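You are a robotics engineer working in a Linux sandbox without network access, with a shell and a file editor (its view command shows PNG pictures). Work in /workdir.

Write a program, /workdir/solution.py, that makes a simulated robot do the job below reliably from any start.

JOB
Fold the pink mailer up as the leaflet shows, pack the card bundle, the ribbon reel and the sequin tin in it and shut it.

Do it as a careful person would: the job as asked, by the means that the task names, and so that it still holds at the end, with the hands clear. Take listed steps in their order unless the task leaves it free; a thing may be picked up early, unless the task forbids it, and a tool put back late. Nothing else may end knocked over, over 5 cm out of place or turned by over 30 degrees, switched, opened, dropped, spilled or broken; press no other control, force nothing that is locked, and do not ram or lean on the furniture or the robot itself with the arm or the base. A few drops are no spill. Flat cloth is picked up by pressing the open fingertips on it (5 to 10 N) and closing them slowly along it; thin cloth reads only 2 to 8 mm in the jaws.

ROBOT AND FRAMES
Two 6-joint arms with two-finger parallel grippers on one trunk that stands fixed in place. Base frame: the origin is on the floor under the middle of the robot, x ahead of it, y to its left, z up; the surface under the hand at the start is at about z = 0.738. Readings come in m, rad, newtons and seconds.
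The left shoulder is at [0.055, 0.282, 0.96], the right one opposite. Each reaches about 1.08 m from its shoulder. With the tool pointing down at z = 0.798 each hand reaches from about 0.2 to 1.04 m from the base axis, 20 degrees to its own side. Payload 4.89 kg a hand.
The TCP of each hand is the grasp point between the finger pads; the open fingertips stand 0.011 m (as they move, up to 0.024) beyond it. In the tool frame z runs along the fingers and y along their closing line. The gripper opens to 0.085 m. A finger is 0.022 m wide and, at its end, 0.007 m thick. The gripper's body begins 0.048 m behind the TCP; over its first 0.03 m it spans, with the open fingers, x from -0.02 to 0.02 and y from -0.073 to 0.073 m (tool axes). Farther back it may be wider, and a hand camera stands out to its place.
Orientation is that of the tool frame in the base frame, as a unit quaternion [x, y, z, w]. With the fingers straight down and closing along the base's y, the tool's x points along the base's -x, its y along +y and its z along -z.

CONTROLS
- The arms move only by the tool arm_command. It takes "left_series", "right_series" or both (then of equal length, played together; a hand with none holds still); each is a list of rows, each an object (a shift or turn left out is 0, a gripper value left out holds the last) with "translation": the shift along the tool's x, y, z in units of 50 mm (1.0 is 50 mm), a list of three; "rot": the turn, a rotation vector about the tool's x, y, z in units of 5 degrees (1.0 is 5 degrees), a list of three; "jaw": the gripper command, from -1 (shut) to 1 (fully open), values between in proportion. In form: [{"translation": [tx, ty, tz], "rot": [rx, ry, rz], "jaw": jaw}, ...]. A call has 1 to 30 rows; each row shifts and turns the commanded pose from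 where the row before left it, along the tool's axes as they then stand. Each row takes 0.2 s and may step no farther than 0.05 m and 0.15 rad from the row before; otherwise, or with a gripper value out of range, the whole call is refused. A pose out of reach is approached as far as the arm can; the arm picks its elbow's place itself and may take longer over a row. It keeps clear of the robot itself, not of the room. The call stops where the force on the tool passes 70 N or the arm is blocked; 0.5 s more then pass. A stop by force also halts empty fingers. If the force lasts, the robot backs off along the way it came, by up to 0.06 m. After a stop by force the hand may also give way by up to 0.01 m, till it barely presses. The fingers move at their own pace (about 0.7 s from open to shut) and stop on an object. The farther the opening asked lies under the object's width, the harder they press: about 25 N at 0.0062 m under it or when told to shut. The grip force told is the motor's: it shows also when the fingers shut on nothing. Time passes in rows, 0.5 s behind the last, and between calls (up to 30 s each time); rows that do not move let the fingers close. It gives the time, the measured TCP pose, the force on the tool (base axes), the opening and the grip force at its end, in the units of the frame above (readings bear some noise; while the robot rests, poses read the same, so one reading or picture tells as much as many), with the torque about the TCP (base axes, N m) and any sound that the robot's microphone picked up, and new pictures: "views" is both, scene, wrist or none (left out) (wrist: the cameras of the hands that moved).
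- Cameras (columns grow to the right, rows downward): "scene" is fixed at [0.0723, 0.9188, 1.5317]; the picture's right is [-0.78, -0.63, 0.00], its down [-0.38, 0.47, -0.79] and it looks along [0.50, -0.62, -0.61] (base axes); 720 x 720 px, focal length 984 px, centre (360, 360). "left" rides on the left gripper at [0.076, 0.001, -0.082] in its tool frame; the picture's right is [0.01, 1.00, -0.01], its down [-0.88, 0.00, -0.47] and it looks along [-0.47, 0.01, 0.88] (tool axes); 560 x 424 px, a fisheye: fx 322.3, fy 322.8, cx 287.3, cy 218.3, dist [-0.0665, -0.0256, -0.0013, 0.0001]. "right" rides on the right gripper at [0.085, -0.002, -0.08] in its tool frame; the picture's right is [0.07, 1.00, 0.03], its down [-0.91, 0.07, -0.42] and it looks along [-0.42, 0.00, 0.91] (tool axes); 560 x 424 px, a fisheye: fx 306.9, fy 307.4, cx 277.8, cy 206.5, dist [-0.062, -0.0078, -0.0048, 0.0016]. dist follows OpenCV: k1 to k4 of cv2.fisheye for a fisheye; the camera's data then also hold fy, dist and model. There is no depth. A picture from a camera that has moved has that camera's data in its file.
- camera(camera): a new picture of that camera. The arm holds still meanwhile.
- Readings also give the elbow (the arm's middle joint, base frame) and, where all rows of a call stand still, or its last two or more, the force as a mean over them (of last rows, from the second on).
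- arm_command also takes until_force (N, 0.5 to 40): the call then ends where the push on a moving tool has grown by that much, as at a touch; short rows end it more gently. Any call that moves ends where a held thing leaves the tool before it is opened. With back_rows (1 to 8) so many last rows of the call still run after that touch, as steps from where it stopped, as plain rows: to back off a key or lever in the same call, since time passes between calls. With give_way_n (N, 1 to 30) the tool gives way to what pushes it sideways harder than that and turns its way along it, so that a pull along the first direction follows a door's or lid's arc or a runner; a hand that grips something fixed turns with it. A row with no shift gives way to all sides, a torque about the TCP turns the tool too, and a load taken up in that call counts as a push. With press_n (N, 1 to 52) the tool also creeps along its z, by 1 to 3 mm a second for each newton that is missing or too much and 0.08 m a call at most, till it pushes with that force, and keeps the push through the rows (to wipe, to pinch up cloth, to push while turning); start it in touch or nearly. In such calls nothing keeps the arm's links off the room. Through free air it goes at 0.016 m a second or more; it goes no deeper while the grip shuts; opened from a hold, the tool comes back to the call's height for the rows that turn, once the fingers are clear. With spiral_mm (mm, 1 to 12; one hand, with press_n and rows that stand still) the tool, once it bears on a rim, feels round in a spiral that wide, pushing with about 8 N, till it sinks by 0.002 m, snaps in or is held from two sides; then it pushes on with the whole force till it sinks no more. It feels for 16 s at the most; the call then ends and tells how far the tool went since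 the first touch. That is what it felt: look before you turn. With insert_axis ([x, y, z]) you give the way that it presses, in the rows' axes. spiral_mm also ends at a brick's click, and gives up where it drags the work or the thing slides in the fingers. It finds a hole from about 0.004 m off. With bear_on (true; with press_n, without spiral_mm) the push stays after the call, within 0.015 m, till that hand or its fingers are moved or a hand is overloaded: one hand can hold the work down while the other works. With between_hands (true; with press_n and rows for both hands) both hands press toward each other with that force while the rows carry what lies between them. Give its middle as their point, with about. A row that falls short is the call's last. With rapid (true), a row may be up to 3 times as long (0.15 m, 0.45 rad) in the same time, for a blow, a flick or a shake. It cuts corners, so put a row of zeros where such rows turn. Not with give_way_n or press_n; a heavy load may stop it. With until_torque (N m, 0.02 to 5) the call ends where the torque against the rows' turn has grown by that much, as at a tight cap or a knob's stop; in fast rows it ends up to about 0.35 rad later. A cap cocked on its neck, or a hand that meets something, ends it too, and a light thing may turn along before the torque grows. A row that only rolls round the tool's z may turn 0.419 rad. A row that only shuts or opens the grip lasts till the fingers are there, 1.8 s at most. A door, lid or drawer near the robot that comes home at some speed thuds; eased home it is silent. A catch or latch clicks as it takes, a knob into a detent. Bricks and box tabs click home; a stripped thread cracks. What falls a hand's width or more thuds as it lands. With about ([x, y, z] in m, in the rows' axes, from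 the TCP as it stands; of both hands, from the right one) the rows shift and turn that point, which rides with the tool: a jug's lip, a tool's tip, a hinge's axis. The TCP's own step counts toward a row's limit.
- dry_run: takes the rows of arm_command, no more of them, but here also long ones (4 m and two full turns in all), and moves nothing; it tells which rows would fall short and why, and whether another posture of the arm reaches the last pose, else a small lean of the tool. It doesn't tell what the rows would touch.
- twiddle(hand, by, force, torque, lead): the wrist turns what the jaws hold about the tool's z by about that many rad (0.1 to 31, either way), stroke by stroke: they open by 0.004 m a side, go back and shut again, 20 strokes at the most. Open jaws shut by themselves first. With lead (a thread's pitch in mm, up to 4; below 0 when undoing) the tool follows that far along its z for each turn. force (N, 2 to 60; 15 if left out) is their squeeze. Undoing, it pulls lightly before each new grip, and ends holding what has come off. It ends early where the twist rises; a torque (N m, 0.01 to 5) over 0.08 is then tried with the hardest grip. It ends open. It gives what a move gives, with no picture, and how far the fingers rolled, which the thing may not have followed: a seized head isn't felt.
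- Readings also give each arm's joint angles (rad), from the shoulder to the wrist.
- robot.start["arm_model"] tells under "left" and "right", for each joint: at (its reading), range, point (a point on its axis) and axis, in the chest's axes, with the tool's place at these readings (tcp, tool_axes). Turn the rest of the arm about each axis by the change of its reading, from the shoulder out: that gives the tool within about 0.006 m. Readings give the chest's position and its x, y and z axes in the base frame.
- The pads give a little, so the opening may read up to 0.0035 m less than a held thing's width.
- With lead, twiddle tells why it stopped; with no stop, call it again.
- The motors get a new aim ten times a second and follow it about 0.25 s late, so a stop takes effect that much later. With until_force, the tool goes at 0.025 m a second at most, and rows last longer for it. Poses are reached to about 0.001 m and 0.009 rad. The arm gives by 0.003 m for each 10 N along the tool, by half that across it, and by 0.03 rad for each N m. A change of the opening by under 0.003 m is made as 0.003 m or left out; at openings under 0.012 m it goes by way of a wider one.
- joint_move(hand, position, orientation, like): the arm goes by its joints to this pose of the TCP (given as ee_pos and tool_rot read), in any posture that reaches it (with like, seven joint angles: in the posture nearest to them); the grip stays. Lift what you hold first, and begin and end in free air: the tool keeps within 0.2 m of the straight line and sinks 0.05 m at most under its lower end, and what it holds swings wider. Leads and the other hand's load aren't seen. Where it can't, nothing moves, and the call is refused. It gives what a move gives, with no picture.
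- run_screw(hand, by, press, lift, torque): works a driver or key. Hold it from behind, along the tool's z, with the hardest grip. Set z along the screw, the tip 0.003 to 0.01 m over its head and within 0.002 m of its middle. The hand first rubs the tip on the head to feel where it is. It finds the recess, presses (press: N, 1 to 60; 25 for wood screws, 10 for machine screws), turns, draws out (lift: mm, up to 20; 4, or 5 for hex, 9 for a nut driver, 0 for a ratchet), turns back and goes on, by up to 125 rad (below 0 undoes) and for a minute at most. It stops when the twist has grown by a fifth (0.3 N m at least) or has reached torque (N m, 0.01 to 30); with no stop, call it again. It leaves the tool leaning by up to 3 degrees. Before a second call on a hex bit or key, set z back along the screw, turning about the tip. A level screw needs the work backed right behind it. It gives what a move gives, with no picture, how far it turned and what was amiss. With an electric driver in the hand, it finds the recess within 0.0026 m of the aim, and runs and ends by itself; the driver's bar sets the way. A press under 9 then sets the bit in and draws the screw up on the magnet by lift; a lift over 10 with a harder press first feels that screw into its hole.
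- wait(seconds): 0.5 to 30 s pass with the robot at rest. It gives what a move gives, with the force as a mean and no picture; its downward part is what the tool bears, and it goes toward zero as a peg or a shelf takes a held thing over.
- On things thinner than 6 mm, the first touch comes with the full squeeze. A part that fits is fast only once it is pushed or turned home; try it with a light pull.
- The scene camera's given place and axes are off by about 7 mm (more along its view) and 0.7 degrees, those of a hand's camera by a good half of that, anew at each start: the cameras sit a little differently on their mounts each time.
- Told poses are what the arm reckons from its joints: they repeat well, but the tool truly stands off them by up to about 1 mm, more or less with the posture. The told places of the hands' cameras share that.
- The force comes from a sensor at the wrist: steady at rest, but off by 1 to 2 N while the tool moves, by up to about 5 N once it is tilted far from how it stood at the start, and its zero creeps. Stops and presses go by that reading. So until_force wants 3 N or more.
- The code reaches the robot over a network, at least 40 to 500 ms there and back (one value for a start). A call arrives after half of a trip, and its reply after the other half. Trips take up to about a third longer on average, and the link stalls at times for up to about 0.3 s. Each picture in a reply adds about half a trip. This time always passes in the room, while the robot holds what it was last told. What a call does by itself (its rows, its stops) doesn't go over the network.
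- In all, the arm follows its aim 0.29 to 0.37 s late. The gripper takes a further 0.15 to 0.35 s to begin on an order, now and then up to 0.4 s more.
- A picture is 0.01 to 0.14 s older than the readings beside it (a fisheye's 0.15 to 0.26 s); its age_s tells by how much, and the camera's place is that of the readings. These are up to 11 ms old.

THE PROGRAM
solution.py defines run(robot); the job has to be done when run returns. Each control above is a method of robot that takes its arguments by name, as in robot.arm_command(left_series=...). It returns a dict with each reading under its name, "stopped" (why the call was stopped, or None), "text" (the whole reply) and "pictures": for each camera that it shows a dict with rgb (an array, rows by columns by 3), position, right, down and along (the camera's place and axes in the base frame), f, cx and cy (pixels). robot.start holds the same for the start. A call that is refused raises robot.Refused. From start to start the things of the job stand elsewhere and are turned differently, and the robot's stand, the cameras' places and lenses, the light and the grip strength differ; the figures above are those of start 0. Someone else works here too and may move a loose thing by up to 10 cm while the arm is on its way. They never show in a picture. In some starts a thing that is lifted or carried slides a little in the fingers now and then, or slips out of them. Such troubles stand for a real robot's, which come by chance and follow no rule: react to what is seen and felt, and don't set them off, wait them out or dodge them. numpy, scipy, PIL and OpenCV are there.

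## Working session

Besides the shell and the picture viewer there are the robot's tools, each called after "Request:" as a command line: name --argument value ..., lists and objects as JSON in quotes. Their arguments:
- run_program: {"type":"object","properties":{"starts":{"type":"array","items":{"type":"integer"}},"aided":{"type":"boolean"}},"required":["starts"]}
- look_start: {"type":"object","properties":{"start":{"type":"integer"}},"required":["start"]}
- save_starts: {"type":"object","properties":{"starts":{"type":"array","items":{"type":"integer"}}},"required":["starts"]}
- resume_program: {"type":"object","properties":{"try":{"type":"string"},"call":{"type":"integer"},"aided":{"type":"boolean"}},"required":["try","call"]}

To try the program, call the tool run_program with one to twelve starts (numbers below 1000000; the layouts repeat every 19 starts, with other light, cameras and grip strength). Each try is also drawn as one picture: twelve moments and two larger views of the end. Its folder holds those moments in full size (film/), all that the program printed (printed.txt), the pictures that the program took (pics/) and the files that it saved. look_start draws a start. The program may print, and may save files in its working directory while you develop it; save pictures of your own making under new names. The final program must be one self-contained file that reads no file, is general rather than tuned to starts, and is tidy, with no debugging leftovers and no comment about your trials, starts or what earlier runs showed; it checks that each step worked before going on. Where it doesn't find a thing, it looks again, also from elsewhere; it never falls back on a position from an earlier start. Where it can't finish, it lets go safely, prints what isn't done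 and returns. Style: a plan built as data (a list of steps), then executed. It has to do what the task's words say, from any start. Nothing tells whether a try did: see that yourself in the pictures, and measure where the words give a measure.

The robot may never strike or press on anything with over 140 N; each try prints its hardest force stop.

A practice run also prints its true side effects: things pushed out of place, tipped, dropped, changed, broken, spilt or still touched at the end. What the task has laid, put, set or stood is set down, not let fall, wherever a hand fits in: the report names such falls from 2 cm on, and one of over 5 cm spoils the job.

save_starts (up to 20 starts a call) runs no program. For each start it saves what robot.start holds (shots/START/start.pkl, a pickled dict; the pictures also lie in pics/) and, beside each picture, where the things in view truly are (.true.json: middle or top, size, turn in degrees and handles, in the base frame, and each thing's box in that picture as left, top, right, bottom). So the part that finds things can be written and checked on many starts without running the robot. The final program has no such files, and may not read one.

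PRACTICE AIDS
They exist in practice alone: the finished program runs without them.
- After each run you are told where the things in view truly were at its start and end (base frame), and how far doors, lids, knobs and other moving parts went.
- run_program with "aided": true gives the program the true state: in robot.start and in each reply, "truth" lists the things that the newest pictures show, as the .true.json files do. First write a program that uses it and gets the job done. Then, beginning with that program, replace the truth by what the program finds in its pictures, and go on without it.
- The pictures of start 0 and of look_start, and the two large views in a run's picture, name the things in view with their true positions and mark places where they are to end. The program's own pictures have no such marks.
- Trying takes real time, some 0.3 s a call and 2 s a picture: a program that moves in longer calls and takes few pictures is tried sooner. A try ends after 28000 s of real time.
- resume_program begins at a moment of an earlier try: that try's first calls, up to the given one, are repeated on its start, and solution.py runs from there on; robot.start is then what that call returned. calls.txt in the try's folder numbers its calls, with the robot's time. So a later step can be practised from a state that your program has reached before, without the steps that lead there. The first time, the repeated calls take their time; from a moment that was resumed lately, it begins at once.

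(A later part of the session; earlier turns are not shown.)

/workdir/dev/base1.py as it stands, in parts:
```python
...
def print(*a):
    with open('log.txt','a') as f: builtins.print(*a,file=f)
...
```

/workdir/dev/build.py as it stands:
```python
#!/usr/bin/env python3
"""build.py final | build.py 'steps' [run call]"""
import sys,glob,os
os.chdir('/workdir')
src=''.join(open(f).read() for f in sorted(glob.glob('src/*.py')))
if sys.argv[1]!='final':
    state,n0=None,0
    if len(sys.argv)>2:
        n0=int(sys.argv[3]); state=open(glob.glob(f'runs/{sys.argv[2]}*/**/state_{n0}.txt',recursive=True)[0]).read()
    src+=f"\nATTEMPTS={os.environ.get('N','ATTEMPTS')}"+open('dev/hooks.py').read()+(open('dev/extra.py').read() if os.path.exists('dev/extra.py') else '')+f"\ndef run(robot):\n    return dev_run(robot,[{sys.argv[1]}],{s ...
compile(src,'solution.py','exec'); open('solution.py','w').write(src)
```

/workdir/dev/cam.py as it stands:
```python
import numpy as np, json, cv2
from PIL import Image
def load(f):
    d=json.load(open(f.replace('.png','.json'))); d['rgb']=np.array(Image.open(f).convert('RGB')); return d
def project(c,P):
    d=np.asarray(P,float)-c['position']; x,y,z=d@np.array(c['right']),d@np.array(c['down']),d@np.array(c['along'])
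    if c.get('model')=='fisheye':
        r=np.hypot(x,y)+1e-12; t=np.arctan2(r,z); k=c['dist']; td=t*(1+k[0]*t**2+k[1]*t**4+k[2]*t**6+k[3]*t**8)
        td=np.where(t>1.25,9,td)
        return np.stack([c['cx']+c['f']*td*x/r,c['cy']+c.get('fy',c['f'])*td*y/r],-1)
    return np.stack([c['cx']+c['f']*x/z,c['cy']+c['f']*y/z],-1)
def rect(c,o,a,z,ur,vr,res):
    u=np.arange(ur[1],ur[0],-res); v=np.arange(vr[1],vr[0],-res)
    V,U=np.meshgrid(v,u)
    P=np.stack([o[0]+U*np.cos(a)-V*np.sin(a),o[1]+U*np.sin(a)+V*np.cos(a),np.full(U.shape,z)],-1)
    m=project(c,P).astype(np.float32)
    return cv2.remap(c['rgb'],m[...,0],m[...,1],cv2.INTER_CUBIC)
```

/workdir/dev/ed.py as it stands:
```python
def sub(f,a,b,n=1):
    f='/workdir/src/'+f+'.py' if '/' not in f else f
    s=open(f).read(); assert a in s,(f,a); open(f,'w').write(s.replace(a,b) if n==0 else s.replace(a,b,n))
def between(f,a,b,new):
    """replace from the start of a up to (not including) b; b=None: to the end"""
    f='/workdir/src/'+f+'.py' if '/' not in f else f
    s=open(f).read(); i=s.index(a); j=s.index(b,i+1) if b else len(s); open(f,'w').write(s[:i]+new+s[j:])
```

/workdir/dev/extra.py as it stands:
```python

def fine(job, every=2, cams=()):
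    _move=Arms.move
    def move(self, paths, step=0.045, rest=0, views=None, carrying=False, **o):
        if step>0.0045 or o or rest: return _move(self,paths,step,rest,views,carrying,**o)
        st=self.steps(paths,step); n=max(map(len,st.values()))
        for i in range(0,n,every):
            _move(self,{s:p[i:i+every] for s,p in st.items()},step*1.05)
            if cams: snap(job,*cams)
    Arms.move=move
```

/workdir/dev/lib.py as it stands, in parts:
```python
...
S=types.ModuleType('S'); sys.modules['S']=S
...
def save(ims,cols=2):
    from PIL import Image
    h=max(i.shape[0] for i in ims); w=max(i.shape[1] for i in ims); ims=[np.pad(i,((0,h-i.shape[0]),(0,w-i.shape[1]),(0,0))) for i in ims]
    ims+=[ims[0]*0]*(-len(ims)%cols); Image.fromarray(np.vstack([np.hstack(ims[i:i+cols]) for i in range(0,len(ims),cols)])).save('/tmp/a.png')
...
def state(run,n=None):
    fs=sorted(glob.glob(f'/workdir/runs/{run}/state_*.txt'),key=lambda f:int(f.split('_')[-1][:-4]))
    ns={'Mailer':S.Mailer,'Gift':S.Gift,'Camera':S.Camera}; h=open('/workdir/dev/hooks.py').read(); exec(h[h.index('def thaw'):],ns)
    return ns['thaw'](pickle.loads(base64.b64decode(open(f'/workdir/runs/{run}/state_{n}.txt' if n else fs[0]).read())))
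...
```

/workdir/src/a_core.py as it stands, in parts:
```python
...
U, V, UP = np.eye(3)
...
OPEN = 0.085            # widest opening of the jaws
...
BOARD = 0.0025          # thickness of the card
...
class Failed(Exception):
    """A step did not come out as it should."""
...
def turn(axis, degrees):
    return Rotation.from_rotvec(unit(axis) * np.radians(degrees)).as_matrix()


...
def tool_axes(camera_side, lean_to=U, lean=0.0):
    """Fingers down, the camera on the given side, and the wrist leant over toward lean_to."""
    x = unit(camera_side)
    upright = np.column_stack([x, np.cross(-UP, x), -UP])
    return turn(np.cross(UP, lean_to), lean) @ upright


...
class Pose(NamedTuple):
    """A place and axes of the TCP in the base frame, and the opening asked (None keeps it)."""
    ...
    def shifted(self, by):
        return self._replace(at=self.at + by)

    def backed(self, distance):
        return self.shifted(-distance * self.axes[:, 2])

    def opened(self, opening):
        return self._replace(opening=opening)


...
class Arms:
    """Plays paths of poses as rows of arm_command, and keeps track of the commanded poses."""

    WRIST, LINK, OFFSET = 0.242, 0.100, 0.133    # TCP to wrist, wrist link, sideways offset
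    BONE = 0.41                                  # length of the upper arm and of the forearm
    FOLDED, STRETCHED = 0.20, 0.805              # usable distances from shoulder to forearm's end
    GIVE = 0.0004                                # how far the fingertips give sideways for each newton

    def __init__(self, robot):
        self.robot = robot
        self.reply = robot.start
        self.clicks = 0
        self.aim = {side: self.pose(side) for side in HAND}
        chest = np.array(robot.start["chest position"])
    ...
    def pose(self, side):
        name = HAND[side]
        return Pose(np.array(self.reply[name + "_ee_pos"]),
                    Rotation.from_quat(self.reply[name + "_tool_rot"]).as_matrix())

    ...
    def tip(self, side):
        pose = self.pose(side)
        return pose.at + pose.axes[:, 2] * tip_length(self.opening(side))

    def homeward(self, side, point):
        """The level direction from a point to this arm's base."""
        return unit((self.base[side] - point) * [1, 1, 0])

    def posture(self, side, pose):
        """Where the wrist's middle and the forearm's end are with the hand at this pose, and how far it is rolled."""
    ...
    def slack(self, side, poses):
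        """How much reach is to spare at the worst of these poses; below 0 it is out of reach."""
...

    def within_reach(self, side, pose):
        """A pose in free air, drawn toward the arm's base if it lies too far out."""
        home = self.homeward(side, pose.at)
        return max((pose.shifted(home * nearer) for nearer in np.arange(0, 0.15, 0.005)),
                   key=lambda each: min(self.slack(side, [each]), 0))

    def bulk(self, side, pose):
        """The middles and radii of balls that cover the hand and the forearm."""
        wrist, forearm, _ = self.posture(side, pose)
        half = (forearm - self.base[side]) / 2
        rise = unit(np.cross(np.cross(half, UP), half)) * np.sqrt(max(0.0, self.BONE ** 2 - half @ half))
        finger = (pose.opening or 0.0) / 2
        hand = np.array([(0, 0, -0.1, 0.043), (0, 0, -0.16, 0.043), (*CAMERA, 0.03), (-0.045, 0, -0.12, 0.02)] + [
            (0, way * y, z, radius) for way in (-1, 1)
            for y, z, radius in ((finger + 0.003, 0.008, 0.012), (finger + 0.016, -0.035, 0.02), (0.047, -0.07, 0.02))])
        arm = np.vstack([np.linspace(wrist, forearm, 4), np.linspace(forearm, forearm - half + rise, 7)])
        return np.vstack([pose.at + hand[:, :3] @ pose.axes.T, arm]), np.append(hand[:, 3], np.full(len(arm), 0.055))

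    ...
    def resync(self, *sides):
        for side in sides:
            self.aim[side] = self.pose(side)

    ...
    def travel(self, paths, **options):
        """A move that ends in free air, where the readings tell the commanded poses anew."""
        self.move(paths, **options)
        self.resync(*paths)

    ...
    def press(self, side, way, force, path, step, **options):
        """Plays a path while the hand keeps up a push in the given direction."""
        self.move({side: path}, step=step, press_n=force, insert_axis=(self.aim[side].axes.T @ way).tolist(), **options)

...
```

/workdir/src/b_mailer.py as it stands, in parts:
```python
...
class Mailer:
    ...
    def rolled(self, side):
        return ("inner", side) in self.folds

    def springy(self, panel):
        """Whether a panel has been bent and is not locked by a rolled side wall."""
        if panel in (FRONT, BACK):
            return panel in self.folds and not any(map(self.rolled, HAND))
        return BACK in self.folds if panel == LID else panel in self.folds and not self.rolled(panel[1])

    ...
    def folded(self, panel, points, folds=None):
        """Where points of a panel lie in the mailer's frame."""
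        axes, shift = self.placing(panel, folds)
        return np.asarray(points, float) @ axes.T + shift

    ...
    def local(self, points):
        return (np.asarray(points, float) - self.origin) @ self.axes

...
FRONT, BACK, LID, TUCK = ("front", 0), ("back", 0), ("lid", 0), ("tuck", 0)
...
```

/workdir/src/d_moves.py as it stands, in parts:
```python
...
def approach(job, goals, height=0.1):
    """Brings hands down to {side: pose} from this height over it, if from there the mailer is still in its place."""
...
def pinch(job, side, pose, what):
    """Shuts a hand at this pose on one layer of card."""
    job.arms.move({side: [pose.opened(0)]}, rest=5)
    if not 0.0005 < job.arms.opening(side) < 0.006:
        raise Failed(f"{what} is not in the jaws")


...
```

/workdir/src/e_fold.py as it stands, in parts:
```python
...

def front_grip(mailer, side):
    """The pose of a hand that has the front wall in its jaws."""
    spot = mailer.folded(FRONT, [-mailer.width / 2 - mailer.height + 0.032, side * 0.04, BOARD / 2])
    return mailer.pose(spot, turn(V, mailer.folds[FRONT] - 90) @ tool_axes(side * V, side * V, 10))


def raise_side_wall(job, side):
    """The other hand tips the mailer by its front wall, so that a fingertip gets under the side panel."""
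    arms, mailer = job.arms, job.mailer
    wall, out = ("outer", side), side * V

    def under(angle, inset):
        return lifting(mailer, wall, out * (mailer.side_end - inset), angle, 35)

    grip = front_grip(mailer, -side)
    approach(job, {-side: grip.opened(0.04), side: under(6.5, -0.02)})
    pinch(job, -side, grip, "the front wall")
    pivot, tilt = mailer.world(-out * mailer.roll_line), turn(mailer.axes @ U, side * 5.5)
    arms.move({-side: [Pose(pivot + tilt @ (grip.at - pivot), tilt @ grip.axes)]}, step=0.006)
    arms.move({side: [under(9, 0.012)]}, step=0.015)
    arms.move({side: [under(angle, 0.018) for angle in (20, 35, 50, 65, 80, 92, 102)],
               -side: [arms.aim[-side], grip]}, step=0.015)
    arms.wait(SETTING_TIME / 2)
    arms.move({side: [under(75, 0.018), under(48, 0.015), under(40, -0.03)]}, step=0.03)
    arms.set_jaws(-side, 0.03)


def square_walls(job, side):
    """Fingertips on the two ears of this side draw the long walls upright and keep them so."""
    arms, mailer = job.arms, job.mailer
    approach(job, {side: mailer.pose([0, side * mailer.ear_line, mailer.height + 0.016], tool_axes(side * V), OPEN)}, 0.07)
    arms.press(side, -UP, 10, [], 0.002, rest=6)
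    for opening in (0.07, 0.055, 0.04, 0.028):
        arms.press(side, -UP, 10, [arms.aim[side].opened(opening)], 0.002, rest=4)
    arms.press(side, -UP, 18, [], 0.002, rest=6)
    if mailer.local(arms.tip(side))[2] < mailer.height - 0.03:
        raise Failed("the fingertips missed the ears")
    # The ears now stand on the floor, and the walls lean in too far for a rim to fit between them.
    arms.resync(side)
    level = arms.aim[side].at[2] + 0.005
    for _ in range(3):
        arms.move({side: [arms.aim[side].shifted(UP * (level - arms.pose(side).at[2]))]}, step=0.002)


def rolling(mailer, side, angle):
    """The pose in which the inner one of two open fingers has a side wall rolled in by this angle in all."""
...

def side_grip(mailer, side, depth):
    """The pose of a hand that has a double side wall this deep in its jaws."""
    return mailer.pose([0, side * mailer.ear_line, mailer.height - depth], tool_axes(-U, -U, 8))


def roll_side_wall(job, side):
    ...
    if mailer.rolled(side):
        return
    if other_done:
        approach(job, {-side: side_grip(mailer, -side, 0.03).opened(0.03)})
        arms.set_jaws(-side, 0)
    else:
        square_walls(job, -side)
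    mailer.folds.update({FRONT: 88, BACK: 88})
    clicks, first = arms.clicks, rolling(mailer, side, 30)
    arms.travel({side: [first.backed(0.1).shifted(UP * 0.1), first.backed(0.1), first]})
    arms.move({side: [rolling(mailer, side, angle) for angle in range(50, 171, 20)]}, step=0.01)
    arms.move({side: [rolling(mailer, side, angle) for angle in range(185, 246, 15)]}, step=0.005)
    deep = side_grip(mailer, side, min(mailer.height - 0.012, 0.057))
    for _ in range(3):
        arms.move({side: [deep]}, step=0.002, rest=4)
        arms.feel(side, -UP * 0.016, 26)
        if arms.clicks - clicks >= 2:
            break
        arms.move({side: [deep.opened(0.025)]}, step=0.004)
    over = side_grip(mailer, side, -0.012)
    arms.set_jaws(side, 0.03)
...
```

Request:
resume_program --try "053_start43" --call 220 --aided true

```text
start 43: the program ran to its end; ended at 783 s after 14 calls; force stops 0; side effects: none; picture: runs/056_start43/film.png
truly, at the start (base frame, m): pink mailer middle [0.68, 0.247, 0.749], turned -62.0 degrees; card bundle middle [0.692, -0.067, 0.762], turned -132.0 degrees; pink mailer inside top [0.684, 0.249, 0.75], turned -62.0 degrees; ribbon reel middle [0.711, -0.169, 0.761], turned -129.0 degrees; sequin tin middle [0.747, -0.246, 0.762], turned 8.0 degrees; pink mailer left back ear middle [0.707, 0.401, 0.749], turned to 0.0 degrees (shut 90.0, open 0.0); gift board middle [0.715, -0.138, 0.75], turned 12.0 degrees; pink mailer left outer wall middle [0.616, 0.368, 0.749], turned to -0.0 degrees (shut 90.0, open 0.0); pink mailer left lid wing middle [0.796, 0.44, 0.749], turned to 0.0 degrees (shut 90.0, open 0.0); pink mailer back wall middle [0.766, 0.292, 0.749], turned to -0.0 degrees (shut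 90.0, open 0.0); pink mailer left wall top middle [0.597, 0.403, 0.749], turned to 0.0 degrees (shut 90.0, open 0.0); pink mailer left inner wall middle [0.578, 0.438, 0.749], turned to 0.0 degrees (shut 90.0, open 0.0); pink mailer lid middle [0.85, 0.337, 0.749], turned to -0.0 degrees (shut 90.0, open 0.0); pink mailer left front ear middle [0.537, 0.311, 0.749], turned to -0.0 degrees (shut 90.0, open 0.0); pink mailer front wall middle [0.594, 0.201, 0.749], turned to 0.0 degrees (shut 90.0, open 0.0); spray bottle middle [0.979, -0.277, 0.882], turned 144.0 degrees
truly, at the end (base frame, m): pink mailer right wall top middle [0.709, 0.187, 0.822], turned to 93.2 degrees (shut 90.0, open 0.0); pink mailer left wall top middle [0.657, 0.374, 0.822], turned to 93.0 degrees (shut 90.0, open 0.0); pink mailer right lid wing middle [0.707, 0.198, 0.792], turned to 96.6 degrees (shut 90.0, open 0.0); pink mailer right outer wall middle [0.71, 0.183, 0.786], turned to 89.6 degrees (shut 90.0, open 0.0); pink mailer right inner wall middle [0.708, 0.19, 0.786], turned to 86.2 degrees (shut 90.0, open 0.0); pink mailer left lid wing middle [0.662, 0.363, 0.792], turned to 96.2 degrees (shut 90.0, open 0.0); pink mailer left outer wall middle [0.657, 0.377, 0.786], turned to 89.6 degrees (shut 90.0, open 0.0); pink mailer left inner wall middle [0.658, 0.37, 0.786], turned to 86.5 degrees (shut 90.0, open 0.0); pink mailer lid middle [0.684, 0.28, 0.82], turned to 91.4 degrees (shut 90.0, open 0.0); pink mailer front wall middle [0.625, 0.264, 0.785], turned to 89.5 degrees (shut 90.0, open 0.0); pink mailer back wall middle [0.741, 0.296, 0.786], turned to 90.8 degrees (shut 90.0, open 0.0); gift board middle [0.715, -0.138, 0.75], turned 12.0 degrees
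truly, parts that move: pink mailer left back ear turns from 90 (shut) to 0 (open) degrees: 0 at the start, 0 to 0 on the way, 0 at the end; pink mailer left outer wall turns from 90 (shut) to 0 (open) degrees: -0 at the start, -0 to 89.7 on the way, 89.6 at the end; pink mailer left lid wing turns from 90 (shut) to 0 (open) degrees: 0 at the start, 0 to 96.4 on the way, 96.2 at the end; pink mailer back wall turns from 90 (shut) to 0 (open) degrees: -0 at the start, -0 to 91 on the way, 90.8 at the end; pink mailer left wall top turns from 90 (shut) to 0 (open) degrees: 0 at the start, 0 to 93.1 on the way, 93 at the end; pink mailer left inner wall turns from 90 (shut) to 0 (open) degrees: 0 at the start, 0 to 86.5 on the way, 86.5 at the end; pink mailer lid turns from 90 (shut) to 0 (open) degrees: -0 at the start, -0 to 91.4 on the way, 91.4 at the end; pink mailer left front ear turns from 90 (shut) to 0 (open) degrees: -0 at the start, -0 to -0 on the way, -0 at the end
```

```bash
cd /workdir && dev/c 43 213 250 200
```

```text
221 approach:2 r o50.3; 
222 approach:6 r o50.3; 
223 hold_rim:5 r F(-2,-0,22) e(1,0,-11) o52.9; 
224 approach:2 l o54.4; [r F(-4,-1,30)] 
225 approach:6 l o54.4; 
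226 shut_lid:25 l F(-2,-1,1) o54.7; B=88 lid=53 tuck=89
227 shut_lid:26 l o54.7; 
228 shut_lid:27 l F(-3,-1,1) o54.7; lid=70 tuck=108
229 shut_lid:28 l F(2,0,1) o54.7; B=90 lid=74 tuck=102
230 shut_lid:30 l F(1,1,2) o70.0; lid=84 tuck=96
231 shut_lid:31 l F(-0,1,3) e(-0,-1,11) o70.0; lid=91 tuck=88 touch
232 shut_lid:32 l F(0,0,4) o70.4; r F(-4,-1,29) o53.6; 
233 shut_lid:33 l o69.5; 
234 withdraw:7 l e(4,0,-3) o85.2; r e(-0,4,-15) o85.2; 
  seen 330 lid=94/91 tuck flap=90/88
== end DONE t=783 real=58 call=234 lid=91 tuck=88 |box(1,0,2) y-0 t0 card[4, -38, 12]t0 ribb[31, 46, 11]t0 sequ[-18, 34, 12]t0
```

```bash
cd /workdir; for s in 39 40 41 42 43 44 45 46 47 48 49 50; do d=$(ls -d runs/05[23]_start$s); echo -n "$s L$((s%19)): "; grep -E "^== (place_for_walls|fold_ears|raise_side_wall|roll_side_wall -1)" $d/log.txt | head -6 | sed -E 's/^== (.{5})[a-z_]* (-?1)?.*call=[0-9]+( F=[0-9]+)?( B=[0-9]+).*/\1\2\3\4 |/' | tr '\n' ' '; echo; done; dev/c 44 44 125 150
```

```text
39 L1: place B=76 | fold_1 F=78 B=71 | fold_-1 F=68 B=67 | raise1 F=66 B=66 | raise1 F=68 B=66 | raise-1 F=69 B=66 | 
40 L2: place B=75 | fold_1 F=72 B=70 | fold_-1 F=61 B=61 | raise1 F=59 B=58 | raise-1 F=59 B=59 | roll_-1 F=59 B=59 | 
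41 L3: place B=75 | fold_1 F=77 B=70 | fold_-1 F=67 B=64 | raise1 F=65 B=63 | raise-1 F=66 B=63 | roll_-1 F=67 B=64 | 
42 L4: place B=75 | fold_1 F=78 B=68 | fold_-1 F=68 B=64 | raise1 F=66 B=63 | raise-1 F=68 B=63 | roll_-1 F=70 B=63 | 
43 L5: place B=75 | fold_1 F=69 B=70 | fold_-1 F=59 B=60 | raise1 F=57 B=58 | raise-1 F=55 B=63 | roll_-1 F=55 B=65 | 
44 L6: place B=74 | fold_1 F=72 B=67 | fold_-1 F=60 B=60 | raise1 F=58 B=57 | raise1 F=57 B=61 | raise-1 F=58 B=61 | 
45 L7: place B=75 | fold_1 F=78 B=71 | fold_-1 F=67 B=65 | raise1 F=65 B=63 | raise-1 F=67 B=63 | roll_-1 F=68 B=63 | 
46 L8: place B=74 | fold_1 F=66 B=70 | fold_-1 F=56 B=61 | raise1 F=54 B=57 | raise-1 F=53 B=61 | roll_-1 F=53 B=64 | 
47 L9: place B=75 | fold_1 F=68 B=68 | fold_-1 F=59 B=63 | raise1 F=56 B=61 | raise-1 F=57 B=61 | raise-1 F=58 B=61 | 
48 L10: place B=75 | fold_1 F=74 B=69 | fold_-1 F=64 B=64 | raise1 F=62 B=63 | raise-1 F=64 B=63 | roll_-1 F=64 B=64 | 
49 L11: place B=75 | fold_1 F=78 B=69 | fold_-1 F=67 B=63 | raise1 F=65 B=61 | raise-1 F=66 B=61 | roll_-1 F=68 B=62 | 
50 L12: place B=76 | fold_1 F=77 B=71 | fold_-1 F=66 B=64 | raise1 F=65 B=63 | raise-1 F=66 B=63 | roll_-1 F=67 B=63 | 
44 prise_up:13 r F(-1,-0,2) e(0,1,3);  touch
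45 prise_up:14 r F(-10,-3,6) e(8,0,1); 
46 prise_up:16 r F(-5,2,-0) e(10,1,-1); F=73
47 raise_front_:8 [l F(13,-1,36) d(2,1,-0)] r F(-20,-2,11) e(-4,-0,6); F=123 |box(1,2,1) y2 t0
48 raise_front_:9 l F(12,-2,39) e(2,1,-0); r F(-18,-2,11) e(-4,-0,5); 
49 raise_front_:10 [l F(11,-2,40)] r; 
50 withdraw:7 l e(1,-4,-18) o85.1; r e(2,0,-2) o85.1; F=72 |box(-0,5,1) y2 t0
  seen 415 front wall=73/72
== fold_ears 1 t=182 call=50 F=72 B=67 Lbe=-1 Rbe=-1 |box(0,1,1) y-0 t0 
51 approach:2 l F(2,-2,1); r o69.3; 
52 approach:6 l F(2,-2,1); r o69.3; 
53 fold_ears:5 r F(-4,-1,23) e(0,0,-8) o72.4; 
54 fold_ears:5 r F(-5,0,30) o74.5; 
55 fold_ears:5 r F(-3,-1,30) o73.5; 
56 fold_ears:9 l; [r F(-3,0,30)] 
57 fold_ears:10 l; B=60 Lbe=154
58 fold_ears:11 l; r F(-3,2,30) o74.5; 
59 fold_ears:12 l F(1,-2,0); Lbe=89
60 fold_ears:14 l F(2,-2,-0); 
61 fold_ears:9 l F(2,-2,1); 
62 fold_ears:10 l F(2,-1,2); F=61 Lfe=149
63 fold_ears:11 l; r F(-2,-0,30) o73.8; 
64 fold_ears:12 l F(2,-3,0); Lfe=86
65 fold_ears:14 l F(2,-2,0); 
66 withdraw:7 l F(2,-2,0) e(-1,51,-149); r e(19,128,-230) o66.5; |box(-0,-2,1) y-0 t0 LEFT-TOOL
67 withdraw:7 l F(2,-1,1) o85.1; r o85.1; 
  seen 521 left back ear=92/89 left front ear=86/86
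== fold_ears -1 t=229 call=67 F=60 B=60 Rbe=-1 |box(1,0,1) y-0 t0 
68 approach:2 l o68.3; r F(-2,-0,-3); 
69 approach:6 l o68.3; r F(-2,-1,-2); 
70 fold_ears:5 l F(-3,-2,24) e(-0,-0,-9) o72.1; 
71 fold_ears:5 l F(-2,0,32) e(2,1,0) o71.7; 
72 fold_ears:5 l F(-1,-2,28) o74.5; 
73 fold_ears:9 [l F(-2,-2,30)] r F(-3,-0,-3); Rbe=1
74 fold_ears:10 r F(-2,-1,-1); B=58 Rbe=156
75 fold_ears:11 l F(-2,-2,30) o73.8; r F(-2,-0,-1); 
76 fold_ears:12 r F(-2,-0,-2); Rbe=89
77 fold_ears:14 r F(-3,-1,-1); 
78 fold_ears:9 r F(-2,-1,-3); 
79 fold_ears:10 r; Rfe=156
80 fold_ears:11 l F(-1,-2,30) o73.8; r; 
81 fold_ears:12 r F(-2,0,-3); F=58 Rfe=89
82 fold_ears:14 r F(-2,0,-3); 
83 withdraw:7 l e(19,-129,-226) o67.5; r F(-2,-0,-3) e(-12,-51,-147);  LEFT-TOOL
84 withdraw:7 l o85.1; r o84.7; 
  seen 556 right back ear=90/89 right front ear=90/89
== raise_side_wall 1 t=275 call=84 F=58 B=57 |box(0,1,1) y-0 t0 
85 approach:2 l e(-0,-2,-1); r o39.5; 
86 approach:6 l F(3,-2,2); r o39.5; B=61 |box(23,2,1) y1 t0
87 pinch:2 r F(0,1,6) e(1,0,4) o5.6; F=48 |box(17,-0,1) y-0 t0
88 raise_side_w:12 r o3.2; F=57 Ro=3 |box(9,-2,6) y-0 t3
89 raise_side_w:13 l F(2,-1,0); Lo=-2
90 raise_side_w:14 l; r F(-5,-2,14) e(-1,-0,7) o3.8; F=54 Lo=0 Ro=0 |box(11,-1,1) y-1 t0
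91 raise_side_w:16 l F(2,-1,1); r F(-5,-2,14) e(-1,-0,7) o3.8; 
92 raise_side_w:17 l F(2,-2,1); [r F(-5,-2,14)] 
93 raise_side_w:18 r e(-1,-1,7) o30.1; F=57 |box(9,-0,1) y-1 t0
94 withdraw:7 l o85.1; r o85.1; 
  seen 629 left outer wall=-0/0
FAILED raise_side_wall(1,) call=94 the outer panel stands at only -0 degrees
== raise_side_wall 1 t=304 call=94 F=57 B=61 |box(0,1,1) y-1 t0 
95 approach:2 l; r o40.3; 
96 approach:6 l; r o40.3; 
97 pinch:2 r o2.8; 
98 raise_side_w:12 r o2.8; Ro=4 |box(-1,1,15) y0 t6
99 raise_side_w:13 l F(2,-1,1); 
100 raise_side_w:14 l F(2,0,1); r F(-1,-2,1) o3.2; Lfe=102 Lbe=102 Lo=96 Lt=8 Li=7 Ro=1 |box(0,1,1) y-1 t0
101 raise_side_w:16 l F(2,-0,1); r o3.2; 
102 raise_side_w:17 l F(2,-2,0); Lfe=86 Lo=50 Lt=1 Li=1
103 raise_side_w:18 r o30.1; 
104 withdraw:7 l o85.1; r o85.1; Lbe=89
  seen 543 left outer wall=52/50
== raise_side_wall -1 t=331 call=104 F=58 B=61 Lo=50 Lt=1 Li=1 |box(0,0,1) y0 t0 
105 approach:2 l o39.5; r F(-2,0,-2); 
106 approach:6 l o39.5; r; 
107 pinch:2 l o3.2; 
108 raise_side_w:12 l o2.8; F=56 B=58 |box(0,1,14) y0 t6
109 raise_side_w:13 r F(-1,-0,-2); 
110 raise_side_w:14 l o3.2; r F(-2,-2,-2); F=59 B=61 Rfe=99 Rbe=100 Ro=95 Rt=8 Ri=7 |box(0,1,2) y0 t0
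111 raise_side_w:16 l o3.2; r F(-2,-1,-2); 
112 raise_side_w:17 r F(-2,-0,-2); Rfe=89 Ro=50 Rt=1 Ri=1
113 raise_side_w:18 l o30.1; 
114 withdraw:7 l o84.7; r e(0,1,-2) o85.1; Rbe=89
  seen 562 right outer wall=51/50
== roll_side_wall -1 t=357 call=114 F=59 B=61 Lo=50 Lt=1 Li=1 Ro=50 Rt=1 Ri=1 |box(0,0,1) y0 t0 
115 approach:2 l o84.7; 
116 approach:6 l o84.7; 
117 square_walls:4 l F(0,1,6) e(1,-0,-16) o87.1; F=63 B=64
118 square_walls:6 l F(-0,-1,9) e(0,-0,-31) o77.3; F=83 B=85
119 square_walls:6 l F(0,1,9) e(0,-0,-31) o77.3; 
120 square_walls:6 l F(0,1,10) e(0,-0,-31) o77.3; 
121 square_walls:6 l F(0,1,11) e(0,-0,-31) o77.7; 
122 square_walls:7 l F(1,0,14) e(1,0,-36) o87.8; B=82
123 square_walls:14 l F(0,1,7) e(-0,-0,-4) o86.4; F=82
124 square_walls:14 l F(0,1,6) e(-1,-1,-4) o84.0; 
125 square_walls:14 l F(0,1,6) e(-1,-1,-4) o84.0; 
```

```bash
cd /workdir && for s in 40 43 46 48 49; do d=$(ls -d runs/05[23]_start$s); echo $s; grep -E "square_walls" $d/log.txt | head -9 | sed -E 's/square_walls//' | tr '\n' '|' | cut -c1-600; echo; done; dev/c 44 126 146 150
```

```text
40
97 :4 l F(1,-1,6) e(-0,-0,-15) o86.4; F=63 B=64|98 :6 l F(1,-0,8) e(1,-0,-29) o73.9; F=84 B=84 Lw=-0|99 :6 l F(1,-1,9) e(1,-0,-31) o59.3; F=90 B=89 lid=-5 Lo=45|100 :6 l F(0,0,10) e(1,-0,-28) o43.9; |101 :6 l F(1,-1,10) e(1,-0,-24) o30.7; lid=-3|102 :7 l F(-1,0,18) e(1,-0,-24) o31.9; |103 :14 l F(1,-0,8) e(0,-0,-4) o30.5; Lo=44|104 :14 l F(0,-1,6) e(-1,0,-6) o29.5; F=87 B=88 lid=-2|105 :14 l F(1,-0,5) e(-0,0,-7) o29.5; |

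43
98 :4 l F(1,0,6) e(1,-0,-16) o86.9; F=60|99 :6 l F(-0,1,11) e(1,-1,-24) o75.7; F=76 B=84|100 :6 l F(-0,-1,10) e(1,-1,-22) o59.7; F=81 B=89 lid=-4|101 :6 l F(1,-1,10) e(1,-1,-24) o45.2; F=87 lid=-6|102 :6 l F(0,-1,10) e(0,-1,-24) o32.0; F=90 B=90 Lo=45|103 :7 l F(-1,-0,17) e(1,-1,-26) o34.3; lid=-8 Lfe=87 Lo=41|104 :14 l F(0,-1,7) e(0,0,-4) o32.5; |105 :14 l F(1,-0,6) e(0,0,-5) o31.3; F=88 B=89 lid=-2|106 :14 l F(0,0,5) e(-0,0,-5) o31.3; |

46
97 :4 l F(1,0,5) e(0,0,-14) o86.1; |98 :6 l F(1,1,7) e(0,0,-16) o72.4; F=68 B=77|99 :6 l F(1,-0,9) e(-0,0,-21) o59.2; F=78 B=88 lid=-3|100 :6 l F(1,2,10) e(0,-0,-21) o43.0; F=84|101 :6 l F(-0,1,11) e(0,0,-23) o31.5; F=88 Lo=44|102 :7 l F(-2,-0,14) e(0,0,-25) o32.9; B=91 lid=-8 Lo=36|103 :14 l F(0,1,8) e(0,0,-3) o31.1; B=89 lid=-5 Lo=38|104 :14 l F(0,1,7) e(0,0,-4) o30.4; F=86 lid=-2|105 :14 l F(0,1,6) e(0,0,-5) o30.4; B=87|

48
107 :4 l F(0,-1,8) e(1,-0,-17) o87.0; F=69 B=66|108 :6 l F(0,-1,9) e(1,-0,-20) o73.3; F=85 B=82|109 :6 l F(0,-1,9) e(1,-1,-19) o58.5; F=91 B=86 Lfe=87 Lo=46|110 :6 l F(-0,-1,9) e(1,-1,-18) o42.9; |111 :6 l F(-0,-1,5) e(1,-1,-18) o28.5;  LEFT-TOOL|112 :6 l F(0,1,7) e(0,1,-19) o29.3; Lbe=88|113 :7 l F(-1,-1,17) e(1,0,-21) o30.0; B=89 lid=-5|114 :14 l F(0,-1,7) e(-0,0,-4) o30.0; lid=-4|115 :14 l F(-0,-0,4) e(-0,0,-6) o29.3; F=88 B=86 lid=-2|

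49
106 :4 l F(-0,-0,6) e(0,0,-15) o85.9; B=65|107 :6 l F(0,0,6) e(0,0,-27) o73.2; F=89 B=84 Lo=46|108 :6 l F(-0,-1,9) e(0,0,-30) o58.0; F=92 B=92 lid=-5 Lfe=88|109 :6 l F(-2,0,10) e(0,0,-31) o42.8; |110 :6 l F(-1,1,9) e(0,0,-26) o29.3; lid=-4|111 :7 l F(-2,-0,18) e(0,0,-26) o30.0; |112 :14 l F(-0,-0,8) e(0,0,-5) o29.5; |113 :14 l F(-0,0,3) e(-1,0,-6) o29.3; F=89 B=89 lid=-1|114 :14 l F(0,1,3) e(-0,0,-6) o29.3; |

126 roll_side_wa:12 [l F(1,0,7)] r F(-2,0,-2) o58.1; 
127 roll_side_wa:13 r F(-1,0,2) o58.4; Rfe=97 Rbe=97 Ro=91 Rt=64 Ri=14
128 roll_side_wa:14 r F(-0,2,2) o41.3; Rfe=92 Rbe=92 Ri=90
129 roll_side_wa:17 r F(-1,2,10) e(0,-0,5) o9.1; Rfe=90 Rbe=90 Rt=62 Ri=118
130 roll_side_wa:18 r F(-2,-1,23) e(1,-0,13) o9.1; 
131 roll_side_wa:21 r o25.5; Rt=57 Ri=115
132 roll_side_wa:17 r e(-1,-0,-2) o9.1; Rt=59 Ri=120
133 roll_side_wa:18 r F(-6,-4,22) e(0,-0,12) o9.1; Rt=61 Ri=119
134 roll_side_wa:21 r o25.5; Ro=90 Rt=58 Ri=113
135 roll_side_wa:17 r o9.1; Rt=60 Ri=120
136 roll_side_wa:18 r F(-6,-5,23) e(1,-0,12) o9.1; 
137 roll_side_wa:21 r o25.5; Ri=112
138 roll_side_wa:23 r o30.8; Rt=58
139 roll_side_wa:24 r; Lfe=82 Lbe=86 Ro=58 Rt=36 Ri=72 |box(2,-4,1) y1 t0
140 roll_side_wa:25 r F(-0,0,2) e(0,1,15); Ri=76 touch
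141 roll_side_wa:26 [l F(-0,0,11) d(0,-0,3)] r F(-5,3,42) e(-0,3,-2); F=84 Rbe=96 Ro=60 Rt=33 Ri=82
142 roll_side_wa:27 [l F(-0,-0,8) d(0,-0,-2)] r e(-0,-1,-27); F=86 B=85 Lo=44 Rbe=89 Ro=56 Rt=35
TROUBLE Failed("the side wall's tabs did not click home") B=85 lid=-2 Lfe=82 Lo=44 Lt=1 Li=1 Ro=56 Rt=35 Ri=81 |box(2,-4,1) y1 t0 
146 let_go:10 l e(-1,0,-4) o28.0; r; F=72 B=75 Ro=52 Ri=72 LEFT-TOOL
```

```bash
cd /workdir && dev/c 47 104 122 230; d=runs/053_start47; grep -n "body" $d/calls.txt | head -3 | cut -c1-400; python3 - <<'EOF'
import sys; sys.path.insert(0,'dev')
from lib import *
fs=sorted(glob.glob('runs/053_start47/state_*.txt'),key=lambda f:int(f.split('_')[-1][:-4])); print([f.split('_')[-1] for f in fs])
st=pickle.load(open('shots/9/start.pkl','rb'))
class R: start=st
A=S.Arms(R); print(A.base)
for f in fs[-4:]:
    d=state('053_start47',int(f.split('_')[-1][:-4])); p=S.Pose(*d['aim'][1]); print(d['mailer'].origin,d['mailer'].yaw,p.at.round(3),[np.round(x,3) for x in A.posture(1,p)])
EOF
```

```text
104 withdraw:7 l e(-94,-129,-205) o30.0; r F(0,2,-3) e(22,-134,-89);  left OOR: row 1 (row 1: the arm would meet the robot's body; short by 0.041 m and 
105 withdraw:7 l e(-94,-129,-205) o30.0; r e(22,-141,-64); Rbe=91 left OOR: row 1 (row 1: the arm would meet the robot's body; short by 0.038 m and 
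FAILED raise_side_wall(-1,) call=105 the hands cannot get clear
== raise_side_wall -1 t=315 call=105 F=58 B=61 Lo=50 Lt=1 Li=1 Ro=50 Rt=1 Ri=1 |box(1,1,1) y-0 t0 
106 approach:2 l o40.0; r; 
107 approach:6 l o40.0; r; 
108 pinch:2 l o2.8; 
109 raise_side_w:12 l o2.8; F=55 |box(1,2,14) y-0 t6
110 raise_side_w:13 r; B=58
111 raise_side_w:14 l o2.8; r F(1,-0,-2); F=58 B=61 Rfe=101 Rbe=102 Ro=96 Rt=6 Ri=6 |box(1,1,2) y-0 t0
112 raise_side_w:16 l o2.8; r F(1,-0,-2); 
113 raise_side_w:17 r F(1,2,-2); Rfe=89 Ro=53 Rt=1 Ri=1
114 raise_side_w:18 l o30.0; 
115 withdraw:7 l e(-92,-130,-210) o30.0; r F(1,1,-3) e(22,-118,-121);  left OOR: row 2 (row 2: the arm would meet the robot's body; short by 0.021 m and 
116 withdraw:7 l e(-92,-130,-208) o30.0; r F(1,1,-2) e(22,-134,-89);  left OOR: row 1 (row 1: the arm would meet the robot's body; short by 0.041 m and 
117 withdraw:7 l e(-92,-130,-208) o30.0; r e(22,-141,-64); Rbe=91 left OOR: row 1 (row 1: the arm would meet the robot's body; short by 0.038 m and 
FAILED raise_side_wall(-1,) call=117 the hands cannot get clear
== raise_side_wall -1 t=338 call=117 F=58 B=61 Lo=50 Lt=1 Li=1 Ro=53 Rt=1 Ri=1 |box(1,1,1) y-0 t0 
118 approach:2 l o40.0; r; 
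119 approach:6 l o40.0; r F(1,1,-2); 
120 pinch:2 l o3.2; 
121 raise_side_w:12 l o2.8; F=55 |box(0,2,14) y-0 t6
122 raise_side_w:13 r F(2,0,-2); 
['5.txt', '12.txt', '30.txt', '37.txt', '50.txt', '67.txt', '83.txt', '93.txt', '105.txt', '117.txt', '129.txt', '141.txt']
{1: array([0.0601, 0.42  , 0.9602]), -1: array([ 0.0601, -0.42  ,  0.9602])}
[0.57087742 0.29164913 0.74875109] 0.09698653777942126 [0.454 0.345 0.846] [array([0.329, 0.388, 1.048]), array([0.195, 0.476, 1.004]), np.float64(-110.216)]
[0.57087742 0.29164913 0.74875109] 0.09698653777942126 [0.456 0.344 0.842] [array([0.33 , 0.385, 1.045]), array([0.198, 0.475, 1.   ]), np.float64(-109.58)]
[0.57087742 0.29164913 0.74875109] 0.09698653777942126 [0.456 0.344 0.842] [array([0.329, 0.387, 1.044]), array([0.196, 0.476, 1.   ]), np.float64(-109.989)]
[0.57087742 0.29164913 0.74875109] 0.09698653777942126 [0.456 0.344 0.844] [array([0.33 , 0.387, 1.046]), array([0.196, 0.476, 1.002]), np.float64(-110.26)]
```

```bash
cd /workdir && ls runs/053_start47/film | tr '\n' ' '; python3 -c "
from PIL import Image
import glob
f=sorted(glob.glob('runs/053_start47/film/*'))
im=Image.open(f[-3]); print(im.size); im.thumbnail((800,800)); im.save('/tmp/a.png')"
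```

```text
00_0s.png 01_39s.png 02_83s.png 03_129s.png 04_170s.png 05_225s.png 06_281s.png 07_333s.png 08_338s.png 09_359s.png 10_383s.png 11_386s.png (640, 400)
```

View /tmp/a.png

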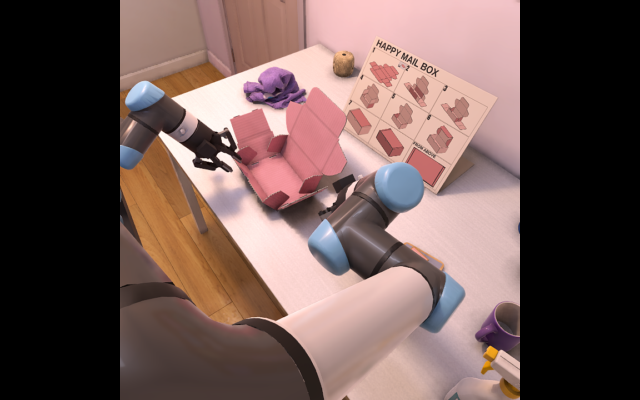

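```bash
cd /workdir
python3 - <<'EOF'
import sys; sys.path.insert(0,'dev')
from ed import *
between('a_core','    def within_reach','    def bulk','''    def within_reach(self, side, pose):
        """A pose in free air, shifted toward the arm's base or away from it as far as it takes to reach it."""
        home = self.homeward(side, pose.at)
        return max((pose.shifted(home * nearer) for nearer in sorted(np.arange(-0.06, 0.15, 0.005), key=abs)),
                   key=lambda each: min(self.slack(side, [each]), 0))

''')
sub('a_core','FOLDED, STRETCHED = 0.20, 0.805 ','FOLDED, STRETCHED = 0.19, 0.805 ')
between('e_fold','def front_grip','def raise_side_wall','''def front_grip(mailer, side, angle):
    """The pose of a hand that has the front wall in its jaws at this angle."""
    spot = mailer.folded(FRONT, [-mailer.width / 2 - mailer.height + 0.032, side * 0.04, BOARD / 2], {FRONT: angle})
    return mailer.pose(spot, turn(V, angle - 90) @ tool_axes(side * V, side * V, 10))


''')
between('e_fold','    grip = front_grip(mailer, -side)','    pivot, tilt','''    *grips, grip = (front_grip(mailer, -side, angle) for angle in np.linspace(mailer.folds[FRONT], 77, 4))
    approach(job, {-side: grips[0].opened(0.06), side: under(6.5, -0.02)})
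    pinch(job, -side, grips[0], "the front wall")
''')
sub('e_fold','arms.move({-side: [Pose(pivot + tilt','arms.move({-side: [*grips, grip, Pose(pivot + tilt')
sub('g_place','front_grip(mailer, side)','front_grip(mailer, side, 60)')
between('e_fold','def square_walls','    # The ears now','''def square_walls(job, side):
    """Fingertips on the two ears of this side draw the long walls upright, in two strokes, and keep them so."""
    arms, mailer = job.arms, job.mailer
    over = mailer.pose([0, side * mailer.ear_line, mailer.height + 0.016], tool_axes(side * V), OPEN)
    approach(job, {side: over}, 0.07)
    for force, openings in ((7, (0.07, 0.055)), (10, (0.07, 0.055, 0.04, 0.028))):
        arms.travel({side: [over.opened(None).backed(0.015)]})
        arms.travel({side: [over.backed(0.015)] * 4 + [over]})
        arms.press(side, -UP, 10, [], 0.002, rest=6)
        for opening in openings:
            arms.press(side, -UP, force, [arms.aim[side].opened(opening)], 0.002, rest=4)
        arms.resync(side)
    arms.press(side, -UP, 18, [], 0.002, rest=6)
    if mailer.local(arms.tip(side))[2] < mailer.height - 0.03 or arms.opening(side) > 0.045:
        raise Failed("the fingertips missed the ears")
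''')
sub('b_mailer','return ("inner", side) in self.folds','return self.folds.get(("rim", side)) == 90')
between('e_fold','def side_grip','def side_grip'+'(mailer, side, depth)' if False else '    """The pose of a hand that has a double side wall','''def scooping(mailer, side, angle):
    """The pose in which the outer finger holds a side wall that is already creased at this angle, and the other is over it."""
    axes = turn(-V, 8) @ tool_axes(-U, side * V, np.interp(angle, (45, 90), (50, 35)))
    touch = mailer.folded(("outer", side), side * (mailer.roll_line - 0.015) * V, {("outer", side): angle})
    return mailer.pose(touch - side * axes[:, 1] * OPEN / 2, axes, OPEN)


def side_grip(mailer, side, depth):
''')
between('e_fold','    clicks, first = arms.clicks','    deep = side_grip','''    if mailer.springy(("rim", side)):
        path = [scooping(mailer, side, angle) for angle in range(30, 91, 15)] + [rolling(mailer, side, 185)]
    else:
        path = [rolling(mailer, side, angle) for angle in range(30, 171, 20)]
    clicks = arms.clicks
    arms.travel({side: [path[0].backed(0.1).shifted(UP * 0.1), path[0].backed(0.1), path[0]]})
    arms.move({side: path[1:]}, step=0.01)
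    mailer.folds.update({("outer", side): 52, ("rim", side): 35, ("inner", side): 70})
    arms.move({side: [rolling(mailer, side, angle) for angle in range(185, 246, 15)]}, step=0.005)
''')
EOF
ls runs/053_start44 | grep state | tr '\n' ' '; N=1 python3 dev/build.py '*P(7,11)' 053_start44 84
```

```text
state_104.txt state_114.txt state_148.txt state_184.txt state_217.txt state_24.txt state_250.txt state_37.txt state_5.txt state_50.txt state_6.txt state_67.txt state_84.txt state_94.txt 
```

Request:
resume_program --try "053_start44" --call 84 --aided true

```text
start 44: the program ran to its end; ended at 475 s after 68 calls; force stops 0; side effects: none; picture: runs/057_start44/film.png
truly, at the start (base frame, m): pink mailer middle [0.759, 0.197, 0.736], turned -49.0 degrees; card bundle middle [0.807, -0.258, 0.75], turned 98.0 degrees; pink mailer inside top [0.762, 0.2, 0.737], turned -49.0 degrees; ribbon reel middle [0.798, -0.156, 0.749], turned 10.0 degrees; sequin tin middle [0.792, -0.072, 0.749], turned 93.0 degrees; pink mailer left front ear middle [0.604, 0.227, 0.736], turned to -0.0 degrees (shut 90.0, open 0.0); pink mailer left inner wall middle [0.617, 0.362, 0.736], turned to 0.0 degrees (shut 90.0, open 0.0); pink mailer left wall top middle [0.643, 0.332, 0.736], turned to 0.0 degrees (shut 90.0, open 0.0); pink mailer left outer wall middle [0.67, 0.301, 0.736], turned to 0.0 degrees (shut 90.0, open 0.0); pink mailer front wall middle [0.684, 0.132, 0.736], turned to 0.0 degrees (shut 90.0, open 0.0); pink mailer left back ear middle [0.753, 0.355, 0.736], turned to 0.0 degrees (shut 90.0, open 0.0); gift board middle [0.806, -0.187, 0.738], turned -169.0 degrees
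truly, at the end (base frame, m): pink mailer middle [0.721, 0.277, 0.736], turned -85.0 degrees; card bundle middle [0.807, -0.258, 0.75], turned 98.0 degrees; pink mailer inside top [0.726, 0.277, 0.738], turned -85.0 degrees; ribbon reel middle [0.798, -0.156, 0.749], turned 10.0 degrees; sequin tin middle [0.792, -0.072, 0.749], turned 93.0 degrees; pink mailer right lid wing middle [0.797, 0.168, 0.872], turned to -0.0 degrees (shut 90.0, open 0.0); pink mailer left lid wing middle [0.776, 0.399, 0.872], turned to -0.9 degrees (shut 90.0, open 0.0); pink mailer tuck flap middle [0.789, 0.284, 0.966], turned to -0.0 degrees (shut 90.0, open 0.0); pink mailer right wall top middle [0.731, 0.182, 0.811], turned to 92.6 degrees (shut 90.0, open 0.0); pink mailer left wall top middle [0.712, 0.372, 0.811], turned to 94.9 degrees (shut 90.0, open 0.0); pink mailer lid middle [0.786, 0.283, 0.872], turned to -1.0 degrees (shut 90.0, open 0.0); pink mailer right outer wall middle [0.731, 0.178, 0.774], turned to 89.6 degrees (shut 90.0, open 0.0); pink mailer right front ear middle [0.696, 0.178, 0.772], turned to 89.6 degrees (shut 90.0, open 0.0); pink mailer left outer wall middle [0.712, 0.376, 0.774], turned to 89.7 degrees (shut 90.0, open 0.0); pink mailer right inner wall middle [0.73, 0.185, 0.774], turned to 86.8 degrees (shut 90.0, open 0.0); pink mailer left front ear middle [0.678, 0.369, 0.772], turned to 89.6 degrees (shut 90.0, open 0.0)
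truly, parts that move: pink mailer left front ear turns from 90 (shut) to 0 (open) degrees: -0 at the start, -0 to 149.2 on the way, 89.6 at the end; pink mailer left inner wall turns from 90 (shut) to 0 (open) degrees: 0 at the start, 0 to 101.5 on the way, 85.1 at the end; pink mailer left wall top turns from 90 (shut) to 0 (open) degrees: 0 at the start, 0 to 99.5 on the way, 94.9 at the end; pink mailer left outer wall turns from 90 (shut) to 0 (open) degrees: 0 at the start, 0 to 93.7 on the way, 89.7 at the end; pink mailer front wall turns from 90 (shut) to 0 (open) degrees: 0 at the start, 0 to 123.1 on the way, 89.1 at the end; pink mailer left back ear turns from 90 (shut) to 0 (open) degrees: 0 at the start, -1.3 to 154 on the way, 89.6 at the end; pink mailer right front ear turns from 90 (shut) to 0 (open) degrees: -0 at the start, -0 to 156.2 on the way, 89.6 at the end; pink mailer right outer wall turns from 90 (shut) to 0 (open) degrees: 0 at the start, 0 to 93.1 on the way, 89.6 at the end
```

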